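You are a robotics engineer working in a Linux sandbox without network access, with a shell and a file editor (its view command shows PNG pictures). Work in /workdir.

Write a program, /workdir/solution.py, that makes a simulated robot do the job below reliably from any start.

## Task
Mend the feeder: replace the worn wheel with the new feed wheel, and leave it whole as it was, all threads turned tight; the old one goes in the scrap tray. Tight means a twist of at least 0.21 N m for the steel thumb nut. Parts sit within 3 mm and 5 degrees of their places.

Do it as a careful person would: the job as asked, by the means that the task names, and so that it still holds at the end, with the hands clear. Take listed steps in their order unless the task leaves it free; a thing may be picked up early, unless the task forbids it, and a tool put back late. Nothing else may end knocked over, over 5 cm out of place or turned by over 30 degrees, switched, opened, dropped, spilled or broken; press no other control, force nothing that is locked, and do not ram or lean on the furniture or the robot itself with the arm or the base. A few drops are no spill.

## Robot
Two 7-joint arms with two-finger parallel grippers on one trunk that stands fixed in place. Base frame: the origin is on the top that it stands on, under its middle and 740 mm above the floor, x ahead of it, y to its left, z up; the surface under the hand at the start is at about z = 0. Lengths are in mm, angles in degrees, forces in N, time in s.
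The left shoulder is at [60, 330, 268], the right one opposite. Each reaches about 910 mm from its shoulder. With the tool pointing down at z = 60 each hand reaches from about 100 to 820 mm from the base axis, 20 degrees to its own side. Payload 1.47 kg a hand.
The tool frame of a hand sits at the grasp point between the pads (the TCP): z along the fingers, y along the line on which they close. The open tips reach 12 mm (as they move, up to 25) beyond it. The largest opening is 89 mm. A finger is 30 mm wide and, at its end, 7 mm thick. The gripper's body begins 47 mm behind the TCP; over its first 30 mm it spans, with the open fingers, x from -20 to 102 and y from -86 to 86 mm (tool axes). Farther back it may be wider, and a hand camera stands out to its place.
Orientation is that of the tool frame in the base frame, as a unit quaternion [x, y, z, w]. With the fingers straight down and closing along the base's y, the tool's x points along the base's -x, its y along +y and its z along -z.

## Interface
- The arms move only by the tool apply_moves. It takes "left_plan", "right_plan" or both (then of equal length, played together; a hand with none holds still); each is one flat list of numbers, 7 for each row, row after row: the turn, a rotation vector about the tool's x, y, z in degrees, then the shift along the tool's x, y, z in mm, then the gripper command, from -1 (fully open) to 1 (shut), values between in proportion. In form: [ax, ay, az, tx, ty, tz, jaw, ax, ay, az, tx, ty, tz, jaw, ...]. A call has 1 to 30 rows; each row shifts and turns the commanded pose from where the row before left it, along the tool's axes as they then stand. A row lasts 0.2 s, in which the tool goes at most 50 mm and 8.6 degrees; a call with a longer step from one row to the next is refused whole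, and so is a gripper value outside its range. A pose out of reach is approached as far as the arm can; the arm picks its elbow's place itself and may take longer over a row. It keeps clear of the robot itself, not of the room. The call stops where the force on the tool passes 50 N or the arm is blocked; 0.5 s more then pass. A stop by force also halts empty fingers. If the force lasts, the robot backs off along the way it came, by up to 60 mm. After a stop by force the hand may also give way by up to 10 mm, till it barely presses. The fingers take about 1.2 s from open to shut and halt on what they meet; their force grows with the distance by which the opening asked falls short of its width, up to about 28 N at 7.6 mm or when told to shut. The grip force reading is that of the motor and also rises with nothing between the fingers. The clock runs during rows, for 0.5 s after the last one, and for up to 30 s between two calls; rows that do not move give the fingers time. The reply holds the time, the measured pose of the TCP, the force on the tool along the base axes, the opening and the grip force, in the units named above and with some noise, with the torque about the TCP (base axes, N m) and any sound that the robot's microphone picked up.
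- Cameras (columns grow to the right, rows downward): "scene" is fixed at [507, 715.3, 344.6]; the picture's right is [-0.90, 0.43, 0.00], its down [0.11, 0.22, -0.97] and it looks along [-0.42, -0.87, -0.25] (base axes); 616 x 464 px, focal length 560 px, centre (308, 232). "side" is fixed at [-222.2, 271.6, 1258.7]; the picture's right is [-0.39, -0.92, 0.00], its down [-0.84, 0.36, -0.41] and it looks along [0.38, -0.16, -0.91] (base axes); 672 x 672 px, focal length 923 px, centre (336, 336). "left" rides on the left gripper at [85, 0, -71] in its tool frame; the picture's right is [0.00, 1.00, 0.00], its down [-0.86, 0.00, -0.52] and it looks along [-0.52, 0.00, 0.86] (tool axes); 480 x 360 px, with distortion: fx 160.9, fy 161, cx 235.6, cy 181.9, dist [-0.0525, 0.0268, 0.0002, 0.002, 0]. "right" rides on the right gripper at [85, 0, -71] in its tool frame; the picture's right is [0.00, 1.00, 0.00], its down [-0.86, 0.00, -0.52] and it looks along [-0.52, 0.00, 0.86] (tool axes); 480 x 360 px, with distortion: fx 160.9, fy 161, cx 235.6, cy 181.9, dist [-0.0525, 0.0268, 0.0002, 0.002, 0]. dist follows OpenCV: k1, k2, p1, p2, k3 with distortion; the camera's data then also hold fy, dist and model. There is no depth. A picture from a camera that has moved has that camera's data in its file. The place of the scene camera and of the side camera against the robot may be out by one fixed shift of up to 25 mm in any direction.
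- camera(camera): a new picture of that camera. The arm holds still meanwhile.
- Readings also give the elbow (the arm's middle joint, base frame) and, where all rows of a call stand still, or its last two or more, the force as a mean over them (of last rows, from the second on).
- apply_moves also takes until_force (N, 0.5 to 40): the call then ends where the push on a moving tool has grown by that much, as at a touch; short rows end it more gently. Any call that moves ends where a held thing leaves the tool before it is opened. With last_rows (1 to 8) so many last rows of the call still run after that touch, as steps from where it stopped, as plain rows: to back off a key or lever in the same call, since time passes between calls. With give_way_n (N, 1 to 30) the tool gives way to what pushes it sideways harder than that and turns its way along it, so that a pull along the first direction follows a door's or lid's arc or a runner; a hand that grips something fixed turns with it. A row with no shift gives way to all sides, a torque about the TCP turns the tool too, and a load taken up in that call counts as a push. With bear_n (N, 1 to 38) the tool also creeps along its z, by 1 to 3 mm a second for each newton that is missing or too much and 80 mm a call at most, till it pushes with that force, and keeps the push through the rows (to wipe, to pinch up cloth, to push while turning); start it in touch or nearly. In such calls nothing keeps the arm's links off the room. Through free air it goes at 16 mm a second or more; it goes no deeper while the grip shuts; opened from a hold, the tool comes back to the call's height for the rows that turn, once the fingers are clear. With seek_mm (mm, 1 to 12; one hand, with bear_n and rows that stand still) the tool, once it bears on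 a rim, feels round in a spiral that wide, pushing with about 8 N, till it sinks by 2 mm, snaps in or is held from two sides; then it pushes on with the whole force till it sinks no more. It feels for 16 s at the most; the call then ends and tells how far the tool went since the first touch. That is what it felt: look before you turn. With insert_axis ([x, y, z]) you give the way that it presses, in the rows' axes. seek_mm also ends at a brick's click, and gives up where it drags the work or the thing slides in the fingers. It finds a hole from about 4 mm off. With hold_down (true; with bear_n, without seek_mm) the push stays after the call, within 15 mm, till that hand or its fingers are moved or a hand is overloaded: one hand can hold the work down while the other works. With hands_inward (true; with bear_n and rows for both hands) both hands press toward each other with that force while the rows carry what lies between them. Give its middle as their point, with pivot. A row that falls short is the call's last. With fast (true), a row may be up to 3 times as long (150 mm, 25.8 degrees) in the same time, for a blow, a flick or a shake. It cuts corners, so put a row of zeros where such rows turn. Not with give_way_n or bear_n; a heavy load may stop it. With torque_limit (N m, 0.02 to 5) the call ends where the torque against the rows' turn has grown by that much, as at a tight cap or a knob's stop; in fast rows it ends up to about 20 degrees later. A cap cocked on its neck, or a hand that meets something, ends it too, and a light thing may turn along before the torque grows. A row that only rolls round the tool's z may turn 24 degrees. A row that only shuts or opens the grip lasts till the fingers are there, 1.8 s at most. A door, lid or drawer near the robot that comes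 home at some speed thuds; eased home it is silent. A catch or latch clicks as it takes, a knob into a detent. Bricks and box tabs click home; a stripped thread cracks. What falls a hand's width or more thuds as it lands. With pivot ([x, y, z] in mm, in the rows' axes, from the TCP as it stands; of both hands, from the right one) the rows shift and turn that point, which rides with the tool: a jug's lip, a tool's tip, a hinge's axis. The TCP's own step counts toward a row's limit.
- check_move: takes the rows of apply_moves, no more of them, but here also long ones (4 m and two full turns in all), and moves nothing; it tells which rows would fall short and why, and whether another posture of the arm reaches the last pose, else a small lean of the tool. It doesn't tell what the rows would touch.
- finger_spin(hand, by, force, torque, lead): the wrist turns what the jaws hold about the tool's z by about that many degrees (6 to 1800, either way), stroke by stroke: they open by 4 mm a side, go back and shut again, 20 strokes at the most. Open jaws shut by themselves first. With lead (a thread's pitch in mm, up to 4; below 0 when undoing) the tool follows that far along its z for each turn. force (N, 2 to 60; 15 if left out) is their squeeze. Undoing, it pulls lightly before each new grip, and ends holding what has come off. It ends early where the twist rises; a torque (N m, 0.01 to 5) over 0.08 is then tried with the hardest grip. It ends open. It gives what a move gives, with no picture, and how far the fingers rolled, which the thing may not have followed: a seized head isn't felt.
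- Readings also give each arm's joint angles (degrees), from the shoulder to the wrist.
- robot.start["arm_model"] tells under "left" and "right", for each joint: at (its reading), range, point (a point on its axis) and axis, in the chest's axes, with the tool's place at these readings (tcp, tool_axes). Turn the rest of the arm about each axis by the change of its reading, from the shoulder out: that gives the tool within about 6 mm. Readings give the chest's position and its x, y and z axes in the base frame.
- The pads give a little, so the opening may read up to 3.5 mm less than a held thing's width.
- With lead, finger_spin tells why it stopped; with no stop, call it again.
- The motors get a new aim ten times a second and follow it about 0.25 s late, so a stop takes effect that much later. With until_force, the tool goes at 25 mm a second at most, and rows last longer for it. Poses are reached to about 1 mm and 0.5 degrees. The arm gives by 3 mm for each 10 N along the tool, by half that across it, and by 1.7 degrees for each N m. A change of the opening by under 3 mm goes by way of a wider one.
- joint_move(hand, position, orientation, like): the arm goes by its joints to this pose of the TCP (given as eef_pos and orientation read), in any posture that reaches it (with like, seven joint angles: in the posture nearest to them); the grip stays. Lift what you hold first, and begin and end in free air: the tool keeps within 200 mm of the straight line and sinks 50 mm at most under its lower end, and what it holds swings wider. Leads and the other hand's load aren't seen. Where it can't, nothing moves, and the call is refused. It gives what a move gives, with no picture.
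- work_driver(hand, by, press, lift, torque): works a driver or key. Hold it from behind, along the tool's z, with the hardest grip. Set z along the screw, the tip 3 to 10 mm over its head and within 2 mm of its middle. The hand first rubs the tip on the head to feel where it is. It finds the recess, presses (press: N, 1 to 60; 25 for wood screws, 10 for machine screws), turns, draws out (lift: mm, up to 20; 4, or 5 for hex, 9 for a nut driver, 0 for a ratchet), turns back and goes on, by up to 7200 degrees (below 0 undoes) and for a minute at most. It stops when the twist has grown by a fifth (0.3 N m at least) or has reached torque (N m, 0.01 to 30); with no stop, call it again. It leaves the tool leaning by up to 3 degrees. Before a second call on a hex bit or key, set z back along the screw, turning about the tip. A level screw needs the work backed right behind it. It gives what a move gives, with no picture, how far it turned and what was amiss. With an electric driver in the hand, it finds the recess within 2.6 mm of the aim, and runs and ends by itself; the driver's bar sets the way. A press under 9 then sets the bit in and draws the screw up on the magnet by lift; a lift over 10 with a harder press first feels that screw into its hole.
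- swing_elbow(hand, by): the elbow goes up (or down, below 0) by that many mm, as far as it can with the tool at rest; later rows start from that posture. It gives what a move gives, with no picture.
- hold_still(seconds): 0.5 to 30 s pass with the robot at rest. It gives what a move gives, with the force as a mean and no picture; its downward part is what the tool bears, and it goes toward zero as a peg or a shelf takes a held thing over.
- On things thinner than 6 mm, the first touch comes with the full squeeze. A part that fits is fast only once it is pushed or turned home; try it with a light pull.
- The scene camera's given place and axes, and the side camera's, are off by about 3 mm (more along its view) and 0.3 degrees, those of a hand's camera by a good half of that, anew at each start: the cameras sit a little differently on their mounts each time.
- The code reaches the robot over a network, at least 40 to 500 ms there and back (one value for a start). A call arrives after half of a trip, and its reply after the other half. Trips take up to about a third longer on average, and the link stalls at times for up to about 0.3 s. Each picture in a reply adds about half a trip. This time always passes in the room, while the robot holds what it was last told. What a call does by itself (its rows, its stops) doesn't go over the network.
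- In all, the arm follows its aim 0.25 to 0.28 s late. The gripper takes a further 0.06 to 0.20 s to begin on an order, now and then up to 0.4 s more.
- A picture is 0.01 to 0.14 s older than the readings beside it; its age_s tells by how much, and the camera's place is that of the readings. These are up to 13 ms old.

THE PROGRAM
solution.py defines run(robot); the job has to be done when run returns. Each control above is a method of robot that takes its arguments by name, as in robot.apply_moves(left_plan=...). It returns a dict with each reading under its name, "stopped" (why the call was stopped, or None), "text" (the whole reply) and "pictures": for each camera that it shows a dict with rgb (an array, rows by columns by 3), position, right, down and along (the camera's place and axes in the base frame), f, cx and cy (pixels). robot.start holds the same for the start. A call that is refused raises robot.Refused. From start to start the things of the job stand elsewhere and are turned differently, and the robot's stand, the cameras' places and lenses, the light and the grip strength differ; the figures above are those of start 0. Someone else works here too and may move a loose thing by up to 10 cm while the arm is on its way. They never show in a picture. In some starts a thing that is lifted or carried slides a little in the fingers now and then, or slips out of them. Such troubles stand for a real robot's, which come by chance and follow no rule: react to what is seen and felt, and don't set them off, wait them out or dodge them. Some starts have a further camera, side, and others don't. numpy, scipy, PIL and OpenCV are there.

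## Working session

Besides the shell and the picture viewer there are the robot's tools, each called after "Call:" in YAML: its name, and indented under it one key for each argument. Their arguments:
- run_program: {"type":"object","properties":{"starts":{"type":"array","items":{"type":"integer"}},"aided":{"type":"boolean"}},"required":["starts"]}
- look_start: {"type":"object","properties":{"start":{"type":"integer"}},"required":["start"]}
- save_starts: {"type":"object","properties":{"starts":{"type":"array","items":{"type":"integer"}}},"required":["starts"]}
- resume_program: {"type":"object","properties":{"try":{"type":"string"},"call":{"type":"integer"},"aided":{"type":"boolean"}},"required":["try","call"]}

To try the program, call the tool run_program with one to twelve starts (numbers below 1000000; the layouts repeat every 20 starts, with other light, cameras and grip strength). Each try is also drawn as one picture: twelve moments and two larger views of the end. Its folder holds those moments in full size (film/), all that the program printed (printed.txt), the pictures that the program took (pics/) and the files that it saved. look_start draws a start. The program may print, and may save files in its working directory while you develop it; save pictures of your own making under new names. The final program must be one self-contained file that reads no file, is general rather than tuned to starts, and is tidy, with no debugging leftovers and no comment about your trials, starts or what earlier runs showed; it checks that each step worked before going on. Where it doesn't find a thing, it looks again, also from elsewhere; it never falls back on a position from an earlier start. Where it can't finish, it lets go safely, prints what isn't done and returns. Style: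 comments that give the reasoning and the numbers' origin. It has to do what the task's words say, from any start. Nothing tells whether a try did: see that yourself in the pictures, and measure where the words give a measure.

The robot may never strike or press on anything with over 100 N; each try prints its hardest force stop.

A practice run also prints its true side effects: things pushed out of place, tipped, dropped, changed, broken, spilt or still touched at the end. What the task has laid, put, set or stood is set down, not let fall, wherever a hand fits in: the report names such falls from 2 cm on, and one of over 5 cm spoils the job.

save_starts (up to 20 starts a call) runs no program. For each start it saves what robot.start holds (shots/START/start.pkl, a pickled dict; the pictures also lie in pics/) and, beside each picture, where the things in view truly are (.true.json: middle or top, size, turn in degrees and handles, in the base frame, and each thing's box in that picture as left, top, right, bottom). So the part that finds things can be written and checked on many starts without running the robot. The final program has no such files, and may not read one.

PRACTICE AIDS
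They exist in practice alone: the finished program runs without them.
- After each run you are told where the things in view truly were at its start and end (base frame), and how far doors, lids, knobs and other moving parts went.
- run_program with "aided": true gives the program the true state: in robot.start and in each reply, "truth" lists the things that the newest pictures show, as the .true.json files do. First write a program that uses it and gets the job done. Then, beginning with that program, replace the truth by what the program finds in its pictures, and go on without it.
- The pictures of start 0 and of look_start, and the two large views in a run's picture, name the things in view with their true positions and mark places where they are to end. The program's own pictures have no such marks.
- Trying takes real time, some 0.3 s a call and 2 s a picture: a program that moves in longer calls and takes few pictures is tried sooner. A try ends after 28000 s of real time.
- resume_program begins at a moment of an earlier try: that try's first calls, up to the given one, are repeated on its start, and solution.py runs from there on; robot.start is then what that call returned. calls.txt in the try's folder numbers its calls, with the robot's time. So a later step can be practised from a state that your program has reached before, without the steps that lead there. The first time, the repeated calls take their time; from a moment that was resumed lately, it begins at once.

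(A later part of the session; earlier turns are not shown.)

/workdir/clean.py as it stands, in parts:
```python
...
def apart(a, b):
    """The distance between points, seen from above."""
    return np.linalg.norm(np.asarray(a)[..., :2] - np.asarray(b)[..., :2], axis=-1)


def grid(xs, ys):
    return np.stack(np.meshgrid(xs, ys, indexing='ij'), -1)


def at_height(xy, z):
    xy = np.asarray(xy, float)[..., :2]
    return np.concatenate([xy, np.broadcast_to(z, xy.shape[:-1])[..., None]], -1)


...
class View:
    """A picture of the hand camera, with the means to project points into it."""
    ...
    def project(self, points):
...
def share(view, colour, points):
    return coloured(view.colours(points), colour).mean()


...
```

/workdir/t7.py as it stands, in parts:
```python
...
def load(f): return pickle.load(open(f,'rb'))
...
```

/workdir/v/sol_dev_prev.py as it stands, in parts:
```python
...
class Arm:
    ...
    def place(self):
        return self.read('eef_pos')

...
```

Call:
run_program:
  starts: [400,401,402,403,404,405,406,407,408,409,410,411]

```text
start 400: the program ran to its end; ended at 671 s after 450 calls; force stops 0; side effects: none; picture: runs/050_start400/film.png
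truly, at the start (base frame, mm): feeder cover middle [193.0, 130.0, 98.0], turned -90.0 degrees; feed wheel middle [303.0, 8.0, 9.0], turned -126.0 degrees; pinch roller middle [223.0, 130.0, 57.0], turned -90.0 degrees; steel thumb nut middle [162.0, 202.0, 97.0], turned -90.0 degrees; steel thumb nut middle [162.0, 58.0, 97.0], turned -90.0 degrees; worn wheel middle [170.0, 130.0, 57.0], turned -90.0 degrees; scrap tray top [258.0, -168.0, 4.0], turned -69.0 degrees; leaflet middle [493.0, 121.0, 133.0], turned -86.0 degrees; scrap tray middle [258.0, -168.0, 14.0], turned -69.0 degrees
truly, at the end (base frame, mm): feeder cover middle [193.0, 129.0, 98.0], turned -90.0 degrees; feed wheel middle [170.0, 130.0, 57.0], turned -90.0 degrees; pinch roller middle [223.0, 130.0, 57.0], turned -90.0 degrees; steel thumb nut middle [162.0, 202.0, 97.0], turned -178.0 degrees; steel thumb nut middle [162.0, 58.0, 97.0], turned 67.0 degrees; worn wheel middle [265.0, -166.0, 13.0], turned -100.0 degrees; scrap tray top [258.0, -169.0, 4.0], turned -69.0 degrees; leaflet middle [493.0, 121.0, 133.0], turned -86.0 degrees; scrap tray middle [258.0, -169.0, 14.0], turned -69.0 degrees
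The feeder is mended.

start 401: the program ran to its end; ended at 1073 s after 549 calls; force stops 0; side effects: none; picture: runs/050_start401/film.png
truly, at the start (base frame, mm): feeder cover middle [293.0, 180.0, 98.0], turned -90.0 degrees; feed wheel middle [161.0, 31.0, 9.0], turned -168.0 degrees; pinch roller middle [323.0, 180.0, 57.0], turned -90.0 degrees; steel thumb nut middle [262.0, 252.0, 97.0], turned -90.0 degrees; steel thumb nut middle [262.0, 108.0, 97.0], turned -90.0 degrees; worn wheel middle [270.0, 180.0, 57.0], turned -90.0 degrees; scrap tray top [401.0, -95.0, 4.0], turned -76.0 degrees; scrap tray middle [401.0, -95.0, 14.0], turned -76.0 degrees; leaflet middle [539.0, 251.0, 133.0], turned -81.0 degrees
truly, at the end (base frame, mm): feeder cover middle [293.0, 180.0, 98.0], turned -90.0 degrees; feed wheel middle [270.0, 181.0, 57.0], turned -150.0 degrees; pinch roller middle [323.0, 180.0, 57.0], turned -90.0 degrees; steel thumb nut middle [262.0, 252.0, 97.0], turned 45.0 degrees; steel thumb nut middle [262.0, 108.0, 97.0], turned 167.0 degrees; worn wheel middle [399.0, -89.0, 13.0], turned -106.0 degrees; scrap tray top [402.0, -95.0, 4.0], turned -76.0 degrees; leaflet middle [539.0, 251.0, 133.0], turned -81.0 degrees; scrap tray middle [402.0, -95.0, 14.0], turned -76.0 degrees
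Trouble: the part slipped in the fingers.
The feeder is mended.

start 402: the program ran to its end; ended at 897 s after 528 calls; force stops 0; side effects: none; picture: runs/050_start402/film.png
truly, at the start (base frame, mm): feeder cover middle [193.0, 130.0, 98.0], turned -90.0 degrees; feed wheel middle [151.0, -26.0, 9.0], turned 170.0 degrees; pinch roller middle [223.0, 130.0, 57.0], turned -90.0 degrees; steel thumb nut middle [162.0, 202.0, 97.0], turned -90.0 degrees; steel thumb nut middle [162.0, 58.0, 97.0], turned -90.0 degrees; worn wheel middle [170.0, 130.0, 57.0], turned -90.0 degrees; scrap tray top [97.0, -155.0, 4.0], turned 8.0 degrees; leaflet middle [456.0, 86.0, 133.0], turned -74.0 degrees
truly, at the end (base frame, mm): feeder cover middle [192.0, 130.0, 98.0], turned -90.0 degrees; feed wheel middle [170.0, 130.0, 57.0], turned -150.0 degrees; pinch roller middle [223.0, 130.0, 57.0], turned -90.0 degrees; steel thumb nut middle [162.0, 202.0, 97.0], turned 165.0 degrees; steel thumb nut middle [162.0, 58.0, 97.0], turned -73.0 degrees; worn wheel middle [97.0, -157.0, 13.0], turned -172.0 degrees; scrap tray top [97.0, -155.0, 4.0], turned 8.0 degrees; leaflet middle [456.0, 86.0, 133.0], turned -74.0 degrees; scrap tray middle [97.0, -155.0, 14.0], turned 8.0 degrees
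Trouble: the part slipped in the fingers.
The feeder is mended.

start 403: the program ran to its end; ended at 904 s after 588 calls; force stops 0; side effects: none; picture: runs/050_start403/film.png
truly, at the start (base frame, mm): feeder cover middle [143.0, 130.0, 98.0], turned -90.0 degrees; feed wheel middle [136.0, -68.0, 9.0], turned 161.0 degrees; pinch roller middle [173.0, 130.0, 57.0], turned -90.0 degrees; steel thumb nut middle [112.0, 202.0, 97.0], turned -90.0 degrees; steel thumb nut middle [112.0, 58.0, 97.0], turned -90.0 degrees; worn wheel middle [120.0, 130.0, 57.0], turned -90.0 degrees; scrap tray top [178.0, -239.0, 4.0], turned -87.0 degrees; leaflet middle [432.0, 118.0, 133.0], turned -95.0 degrees; scrap tray middle [178.0, -239.0, 14.0], turned -87.0 degrees
truly, at the end (base frame, mm): feeder cover middle [143.0, 131.0, 97.0], turned -91.0 degrees; feed wheel middle [120.0, 130.0, 57.0], turned -149.0 degrees; pinch roller middle [173.0, 130.0, 57.0], turned -90.0 degrees; steel thumb nut middle [112.0, 202.0, 97.0], turned 33.0 degrees; steel thumb nut middle [112.0, 58.0, 97.0], turned -174.0 degrees; worn wheel middle [178.0, -240.0, 13.0], turned -117.0 degrees; scrap tray top [178.0, -239.0, 4.0], turned -87.0 degrees; leaflet middle [432.0, 118.0, 133.0], turned -95.0 degrees
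Trouble: the left arm did not get to [113. 202. 120.]: it fell short.
The feeder is mended.

start 404: the program ran to its end; ended at 891 s after 523 calls; force stops 0; side effects: none; picture: runs/050_start404/film.png
truly, at the start (base frame, mm): feeder cover middle [293.0, 130.0, 98.0], turned -90.0 degrees; feed wheel middle [134.0, 77.0, 9.0], turned 125.0 degrees; steel thumb nut middle [262.0, 202.0, 97.0], turned -90.0 degrees; steel thumb nut middle [262.0, 58.0, 97.0], turned -90.0 degrees; worn wheel middle [270.0, 130.0, 57.0], turned -90.0 degrees; scrap tray top [271.0, -101.0, 4.0], turned -82.0 degrees; leaflet middle [525.0, 117.0, 133.0], turned -106.0 degrees; scrap tray middle [271.0, -101.0, 14.0], turned -82.0 degrees
truly, at the end (base frame, mm): feeder cover middle [293.0, 129.0, 97.0], turned -90.0 degrees; feed wheel middle [270.0, 130.0, 57.0], turned -150.0 degrees; pinch roller middle [323.0, 130.0, 57.0], turned -90.0 degrees; steel thumb nut middle [262.0, 202.0, 97.0], turned 52.0 degrees; steel thumb nut middle [262.0, 58.0, 97.0], turned 177.0 degrees; worn wheel middle [274.0, -100.0, 13.0], turned -82.0 degrees; scrap tray top [271.0, -101.0, 4.0], turned -82.0 degrees; leaflet middle [525.0, 117.0, 133.0], turned -106.0 degrees; scrap tray middle [271.0, -101.0, 14.0], turned -82.0 degrees
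The feeder is mended.

start 405: the program ran to its end; ended at 771 s after 498 calls; force stops 0; side effects: none; picture: runs/050_start405/film.png
truly, at the start (base frame, mm): feeder cover middle [293.0, 130.0, 98.0], turned -90.0 degrees; feed wheel middle [155.0, 8.0, 9.0], turned 61.0 degrees; pinch roller middle [323.0, 130.0, 57.0], turned -90.0 degrees; steel thumb nut middle [262.0, 202.0, 97.0], turned -90.0 degrees; steel thumb nut middle [262.0, 58.0, 97.0], turned -90.0 degrees; worn wheel middle [270.0, 130.0, 57.0], turned -90.0 degrees; scrap tray top [321.0, -140.0, 4.0], turned -164.0 degrees; scrap tray middle [321.0, -140.0, 14.0], turned -164.0 degrees; leaflet middle [553.0, 225.0, 133.0], turned -75.0 degrees
truly, at the end (base frame, mm): feeder cover middle [292.0, 131.0, 98.0], turned -90.0 degrees; feed wheel middle [270.0, 130.0, 57.0], turned 89.0 degrees; pinch roller middle [323.0, 130.0, 57.0], turned -90.0 degrees; steel thumb nut middle [262.0, 202.0, 97.0], turned -176.0 degrees; steel thumb nut middle [262.0, 58.0, 97.0], turned -177.0 degrees; worn wheel middle [322.0, -141.0, 13.0], turned -163.0 degrees; scrap tray top [321.0, -140.0, 4.0], turned -164.0 degrees; leaflet middle [553.0, 225.0, 133.0], turned -75.0 degrees; scrap tray middle [321.0, -140.0, 14.0], turned -164.0 degrees
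The feeder is mended.

start 406: the program ran to its end; ended at 783 s after 535 calls; force stops 0; side effects: none; picture: runs/050_start406/film.png
truly, at the start (base frame, mm): feeder cover middle [243.0, 180.0, 98.0], turned -90.0 degrees; feed wheel middle [77.0, 218.0, 9.0], turned -60.0 degrees; pinch roller middle [273.0, 180.0, 57.0], turned -90.0 degrees; brass collar middle [220.0, 180.0, 75.0], turned -90.0 degrees; steel thumb nut middle [212.0, 252.0, 97.0], turned -90.0 degrees; steel thumb nut middle [212.0, 108.0, 97.0], turned -90.0 degrees; worn wheel middle [220.0, 180.0, 57.0], turned -90.0 degrees; scrap tray top [180.0, -135.0, 4.0], turned -47.0 degrees; leaflet middle [524.0, 127.0, 133.0], turned -91.0 degrees; scrap tray middle [180.0, -135.0, 14.0], turned -47.0 degrees
truly, at the end (base frame, mm): feeder cover middle [243.0, 181.0, 98.0], turned -90.0 degrees; feed wheel middle [220.0, 180.0, 57.0], turned 30.0 degrees; pinch roller middle [273.0, 180.0, 57.0], turned -90.0 degrees; brass collar middle [220.0, 180.0, 75.0], turned -112.0 degrees; steel thumb nut middle [212.0, 252.0, 97.0], turned -61.0 degrees; steel thumb nut middle [212.0, 108.0, 97.0], turned -1.0 degrees; worn wheel middle [179.0, -136.0, 13.0], turned 165.0 degrees; scrap tray top [180.0, -135.0, 4.0], turned -47.0 degrees; leaflet middle [524.0, 127.0, 133.0], turned -91.0 degrees; scrap tray middle [180.0, -135.0, 14.0], turned -47.0 degrees
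The feeder is mended.

start 407: the program ran to its end; ended at 958 s after 651 calls; force stops 0; side effects: none; picture: runs/050_start407/film.png
truly, at the start (base frame, mm): feeder cover middle [293.0, 80.0, 98.0], turned -90.0 degrees; feed wheel middle [141.0, 39.0, 9.0], turned -130.0 degrees; pinch roller middle [323.0, 80.0, 57.0], turned -90.0 degrees; steel thumb nut middle [262.0, 152.0, 97.0], turned -90.0 degrees; steel thumb nut middle [262.0, 8.0, 97.0], turned -90.0 degrees; worn wheel middle [270.0, 80.0, 57.0], turned -90.0 degrees; scrap tray top [356.0, -127.0, 4.0], turned -93.0 degrees; scrap tray middle [356.0, -127.0, 14.0], turned -93.0 degrees; leaflet middle [533.0, 129.0, 133.0], turned -92.0 degrees
truly, at the end (base frame, mm): feeder cover middle [293.0, 80.0, 98.0], turned -90.0 degrees; feed wheel middle [270.0, 80.0, 57.0], turned -153.0 degrees; pinch roller middle [323.0, 80.0, 57.0], turned -90.0 degrees; steel thumb nut middle [262.0, 152.0, 97.0], turned -140.0 degrees; steel thumb nut middle [262.0, 8.0, 97.0], turned -171.0 degrees; worn wheel middle [356.0, -126.0, 13.0], turned -122.0 degrees; scrap tray top [356.0, -126.0, 4.0], turned -93.0 degrees; leaflet middle [533.0, 129.0, 133.0], turned -92.0 degrees; scrap tray middle [356.0, -126.0, 14.0], turned -93.0 degrees
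Trouble: the part slipped in the fingers.
Trouble: the part slipped in the fingers.
Trouble: the part slipped in the fingers.
The feeder is mended.

start 408: the program ran to its end; ended at 790 s after 492 calls; force stops 0; side effects: none; picture: runs/050_start408/film.png
truly, at the start (base frame, mm): feeder cover middle [343.0, 80.0, 98.0], turned -90.0 degrees; feed wheel middle [183.0, 1.0, 9.0], turned -23.0 degrees; steel thumb nut middle [312.0, 152.0, 97.0], turned -90.0 degrees; steel thumb nut middle [312.0, 8.0, 97.0], turned -90.0 degrees; worn wheel middle [320.0, 80.0, 57.0], turned -90.0 degrees; scrap tray top [177.0, -112.0, 4.0], turned 179.0 degrees; leaflet middle [595.0, 54.0, 133.0], turned -83.0 degrees; scrap tray middle [177.0, -112.0, 14.0], turned 179.0 degrees
truly, at the end (base frame, mm): feeder cover middle [342.0, 79.0, 98.0], turned -90.0 degrees; feed wheel middle [320.0, 80.0, 57.0], turned 90.0 degrees; pinch roller middle [373.0, 80.0, 57.0], turned -90.0 degrees; steel thumb nut middle [312.0, 152.0, 97.0], turned 35.0 degrees; steel thumb nut middle [312.0, 8.0, 97.0], turned 160.0 degrees; worn wheel middle [184.0, -111.0, 13.0], turned -150.0 degrees; scrap tray top [178.0, -112.0, 4.0], turned 179.0 degrees; leaflet middle [595.0, 54.0, 133.0], turned -83.0 degrees; scrap tray middle [178.0, -112.0, 14.0], turned 179.0 degrees
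The feeder is mended.

start 409: the program ran to its end; ended at 835 s after 522 calls; force stops 0; side effects: none; picture: runs/050_start409/film.png
truly, at the start (base frame, mm): feeder cover middle [293.0, 230.0, 98.0], turned -90.0 degrees; feed wheel middle [238.0, 79.0, 9.0], turned 87.0 degrees; pinch roller middle [323.0, 230.0, 57.0], turned -90.0 degrees; steel thumb nut middle [262.0, 302.0, 97.0], turned -90.0 degrees; steel thumb nut middle [262.0, 158.0, 97.0], turned -90.0 degrees; worn wheel middle [270.0, 230.0, 57.0], turned -90.0 degrees; scrap tray top [180.0, -99.0, 4.0], turned 97.0 degrees; leaflet middle [535.0, 146.0, 133.0], turned -101.0 degrees; scrap tray middle [180.0, -99.0, 14.0], turned 97.0 degrees
truly, at the end (base frame, mm): feeder cover middle [293.0, 229.0, 97.0], turned -90.0 degrees; feed wheel middle [270.0, 230.0, 57.0], turned 150.0 degrees; pinch roller middle [323.0, 230.0, 57.0], turned -90.0 degrees; steel thumb nut middle [262.0, 302.0, 97.0], turned 90.0 degrees; steel thumb nut middle [262.0, 158.0, 97.0], turned 28.0 degrees; worn wheel middle [187.0, -95.0, 13.0], turned -113.0 degrees; scrap tray top [179.0, -100.0, 4.0], turned 97.0 degrees; leaflet middle [535.0, 146.0, 133.0], turned -101.0 degrees; scrap tray middle [179.0, -100.0, 14.0], turned 97.0 degrees
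The feeder is mended.

start 410: the program ran to its end; ended at 1152 s after 671 calls; force stops 0; side effects: none; picture: runs/050_start410/film.png
truly, at the start (base frame, mm): feeder cover middle [293.0, 180.0, 98.0], turned -90.0 degrees; feed wheel middle [282.0, -15.0, 9.0], turned 134.0 degrees; pinch roller middle [323.0, 180.0, 57.0], turned -90.0 degrees; brass collar middle [270.0, 180.0, 75.0], turned -90.0 degrees; steel thumb nut middle [262.0, 252.0, 97.0], turned -90.0 degrees; steel thumb nut middle [262.0, 108.0, 97.0], turned -90.0 degrees; worn wheel middle [270.0, 180.0, 57.0], turned -90.0 degrees; scrap tray top [136.0, -136.0, 4.0], turned -87.0 degrees; leaflet middle [533.0, 238.0, 133.0], turned -86.0 degrees
truly, at the end (base frame, mm): feeder cover middle [293.0, 179.0, 98.0], turned -90.0 degrees; feed wheel middle [270.0, 180.0, 57.0], turned -28.0 degrees; pinch roller middle [323.0, 180.0, 57.0], turned -90.0 degrees; brass collar middle [269.0, 180.0, 75.0], turned -90.0 degrees; steel thumb nut middle [262.0, 252.0, 97.0], turned 30.0 degrees; steel thumb nut middle [262.0, 108.0, 97.0], turned 170.0 degrees; worn wheel middle [138.0, -137.0, 13.0], turned -122.0 degrees; scrap tray top [136.0, -137.0, 4.0], turned -87.0 degrees; leaflet middle [533.0, 238.0, 133.0], turned -86.0 degrees; scrap tray middle [136.0, -137.0, 14.0], turned -87.0 degrees
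Trouble: the part slipped in the fingers.
Trouble: the part slipped in the fingers.
Trouble: the part slipped in the fingers.
The feeder is mended.

start 411: the program ran to its end; ended at 880 s after 512 calls; force stops 0; side effects: none; picture: runs/050_start411/film.png
truly, at the start (base frame, mm): feeder cover middle [343.0, 80.0, 98.0], turned -90.0 degrees; feed wheel middle [116.0, -38.0, 9.0], turned 42.0 degrees; pinch roller middle [373.0, 80.0, 57.0], turned -90.0 degrees; steel thumb nut middle [312.0, 152.0, 97.0], turned -90.0 degrees; steel thumb nut middle [312.0, 8.0, 97.0], turned -90.0 degrees; worn wheel middle [320.0, 80.0, 57.0], turned -90.0 degrees; scrap tray top [325.0, -136.0, 4.0], turned 166.0 degrees; leaflet middle [596.0, -81.0, 133.0], turned -97.0 degrees; scrap tray middle [325.0, -136.0, 14.0], turned 166.0 degrees
truly, at the end (base frame, mm): feeder cover middle [343.0, 79.0, 97.0], turned -90.0 degrees; feed wheel middle [320.0, 80.0, 57.0], turned 32.0 degrees; pinch roller middle [373.0, 80.0, 57.0], turned -90.0 degrees; steel thumb nut middle [312.0, 152.0, 97.0], turned -162.0 degrees; steel thumb nut middle [312.0, 8.0, 97.0], turned 161.0 degrees; worn wheel middle [332.0, -134.0, 13.0], turned 166.0 degrees; scrap tray top [326.0, -136.0, 4.0], turned 166.0 degrees; scrap tray middle [326.0, -136.0, 14.0], turned 166.0 degrees; leaflet middle [596.0, -81.0, 133.0], turned -97.0 degrees
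Trouble: the part slipped in the fingers.
The feeder is mended.
```

```bash
cd /workdir && cmp solution.py good_v6.py && echo same; ls runs | grep 050; for r in runs/050_*; do echo "== $r"; cat $r/printed.txt; done; ls runs/050_start410 runs/050_start410/film; head -30 runs/050_start410/calls.txt
```

```text
same
050_start400
050_start401
050_start402
050_start403
050_start404
050_start405
050_start406
050_start407
050_start408
050_start409
050_start410
050_start411
== runs/050_start400
The feeder is mended.
== runs/050_start401
Trouble: the part slipped in the fingers.
The feeder is mended.
== runs/050_start402
Trouble: the part slipped in the fingers.
The feeder is mended.
== runs/050_start403
Trouble: the left arm did not get to [113. 202. 120.]: it fell short.
The feeder is mended.
== runs/050_start404
The feeder is mended.
== runs/050_start405
The feeder is mended.
== runs/050_start406
The feeder is mended.
== runs/050_start407
Trouble: the part slipped in the fingers.
Trouble: the part slipped in the fingers.
Trouble: the part slipped in the fingers.
The feeder is mended.
== runs/050_start408
The feeder is mended.
== runs/050_start409
The feeder is mended.
== runs/050_start410
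Trouble: the part slipped in the fingers.
Trouble: the part slipped in the fingers.
Trouble: the part slipped in the fingers.
The feeder is mended.
== runs/050_start411
Trouble: the part slipped in the fingers.
The feeder is mended.
runs/050_start410:
calls.txt
film
film.png
pics
printed.txt
solution.py

runs/050_start410/film:
00_0s.png
01_40s.png
02_77s.png
03_129s.png
04_188s.png
05_276s.png
06_390s.png
07_535s.png
08_698s.png
09_869s.png
10_1016s.png
11_1152s.png
1 0.9 s apply_moves
2 2.9 s apply_moves
3 8.2 s joint_move
4 9.5 s apply_moves
5 10.7 s apply_moves
6 12.2 s apply_moves
7 14.8 s joint_move
8 15.8 s apply_moves
9 16.8 s apply_moves
10 17.1 s camera
11 21.1 s apply_moves
12 21.4 s camera
13 24.3 s apply_moves
14 25.9 s apply_moves
15 26.2 s camera
16 30.0 s apply_moves
17 30.3 s camera
18 34.3 s apply_moves
19 34.6 s camera
20 39.6 s apply_moves
21 40.6 s apply_moves
22 41.7 s apply_moves
23 43.9 s apply_moves
24 45.0 s apply_moves
25 46.2 s apply_moves
26 48.0 s apply_moves
27 49.0 s apply_moves
28 50.6 s apply_moves
29 53.4 s apply_moves
30 55.2 s apply_moves
```

View /workdir/runs/050_start410/film.png

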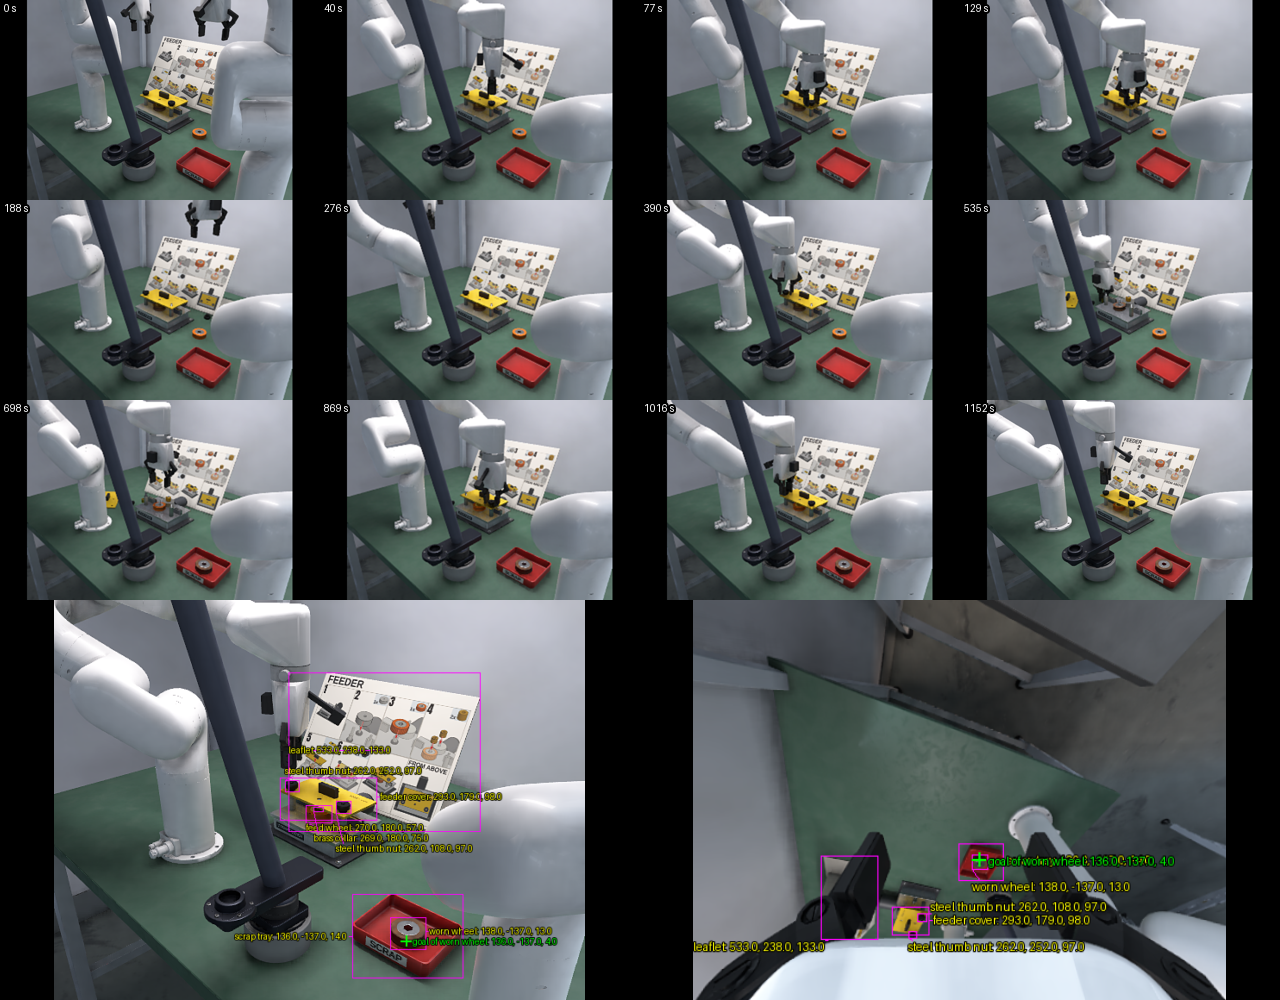

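```bash
cd /workdir && ls runs/050_start400/pics | head -80 | tr '\n' ' '; echo; cat runs/050_start400/pics/$(ls runs/050_start400/pics | grep left.json | tail -1) | head -c 900; echo; for r in runs/050_*; do cmp $r/solution.py solution.py; done
```

```text
000_left.json 000_left.png 000_right.json 000_right.png 000_scene.json 000_scene.png 000_side.json 000_side.png 011_left.json 011_left.png 014_left.json 014_left.png 017_left.json 017_left.png 020_left.json 020_left.png 022_left.json 022_left.png 097_left.json 097_left.png 164_left.json 164_left.png 182_left.json 182_left.png 200_left.json 200_left.png 213_left.json 213_left.png 221_left.json 221_left.png 225_left.json 225_left.png 227_left.json 227_left.png 234_left.json 234_left.png 246_left.json 246_left.png 249_left.json 249_left.png 251_left.json 251_left.png 266_left.json 266_left.png 269_left.json 269_left.png 272_left.json 272_left.png 280_left.json 280_left.png 290_left.json 290_left.png 293_left.json 293_left.png 295_left.json 295_left.png 358_left.json 358_left.png 361_left.json 361_left.png 363_left.json 363_left.png 423_left.json 423_left.png 
{"position": [247.3, 191.8, 239.8], "right": [-0.0987, -0.995, -0.0095], "down": [-0.8536, 0.0798, 0.5148], "along": [-0.5115, 0.0589, -0.8573], "f": 160.9, "cx": 235.6, "cy": 181.9, "fy": 161.0, "dist": [-0.0525, 0.0268, 0.0002, 0.002, 0], "model": "radial", "age_s": 0.031}
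```

```bash
cd /workdir && cat > v/collars.py <<'EOF'
import sys, glob, json, numpy as np, cv2
sys.path.insert(0,'/workdir')
from PIL import Image
import clean as S
shaft={400:(170,130),401:(270,180),402:(170,130),403:(120,130),404:(270,130),405:(270,130),406:(220,180),407:(270,80),408:(320,80),409:(270,230),410:(270,180),411:(320,80)}
tiles=[]
for s,xy in shaft.items():
    best=None
    for f in sorted(glob.glob(f'runs/050_start{s}/pics/*_left.json')):
        d=json.load(open(f)); d['rgb']=np.array(Image.open(f[:-4]+'png').convert('RGB'))
        v=S.View(d,np.zeros(6))
        if S.apart(v.place,xy)>110 or v.place[2]>260: continue
        c=np.array([xy[0]+23,xy[1],88.])
        pts=c+S.at_height(S.grid(np.linspace(-40,40,9),np.r_[-60,-50,50,60]),0)
        if S.share(v,'yellow',pts)>.15: continue
        best=(f,d['rgb'],v.project(np.array([*xy,70.])))
    f,rgb,p=best; x,y=p.astype(int)
    t=cv2.resize(np.pad(rgb,((60,60),(60,60),(0,0)))[y+10:y+110,x+10:x+110],(300,300),interpolation=cv2.INTER_CUBIC)
    cv2.putText(t,f'{s} #{f.split("/")[-1][:3]}',(4,18),0,.6,(255,255,255),2); tiles.append(t)
Image.fromarray(np.vstack([np.hstack(tiles[i:i+4]) for i in (0,4,8)])).save('v/collars050.png')
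EOF
python3 v/collars.py
```

```text
(no output)
```

View /workdir/v/collars050.png

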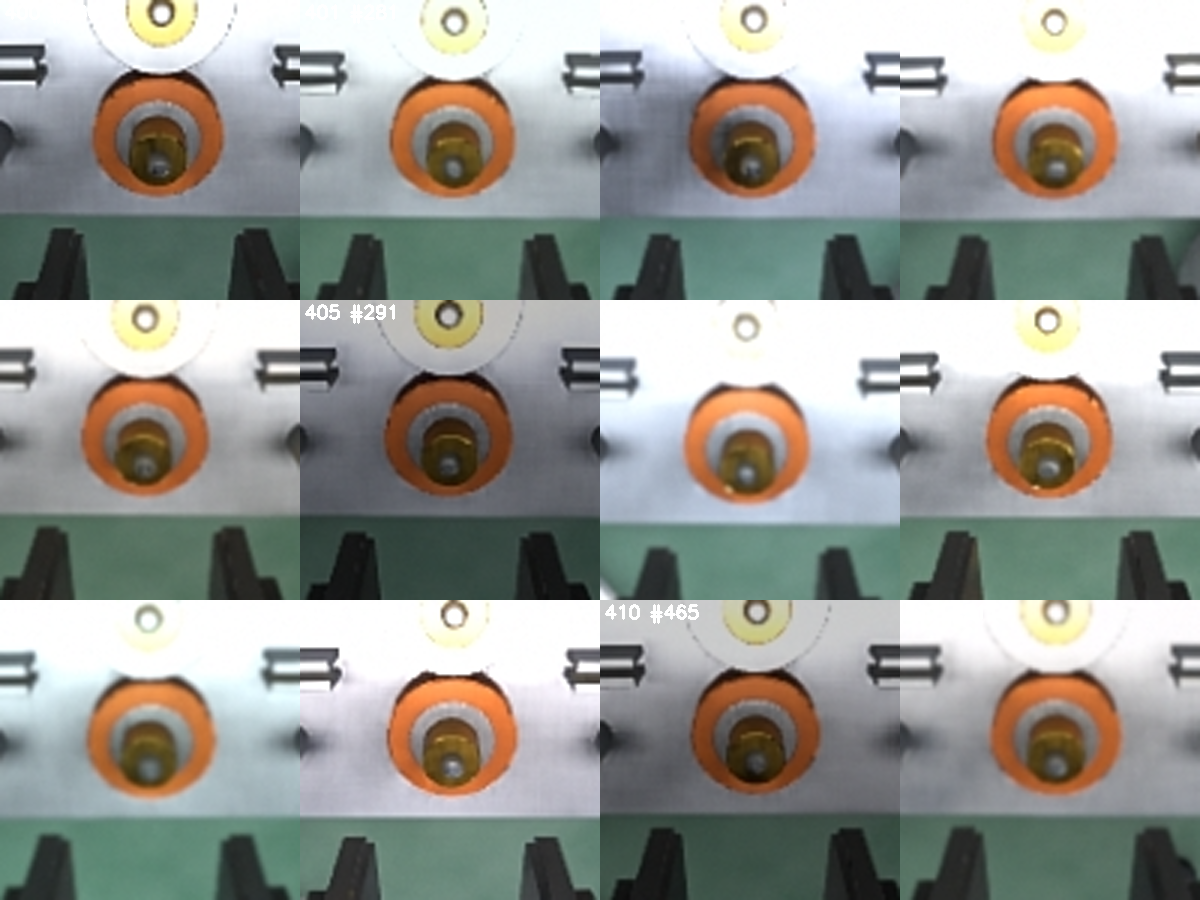

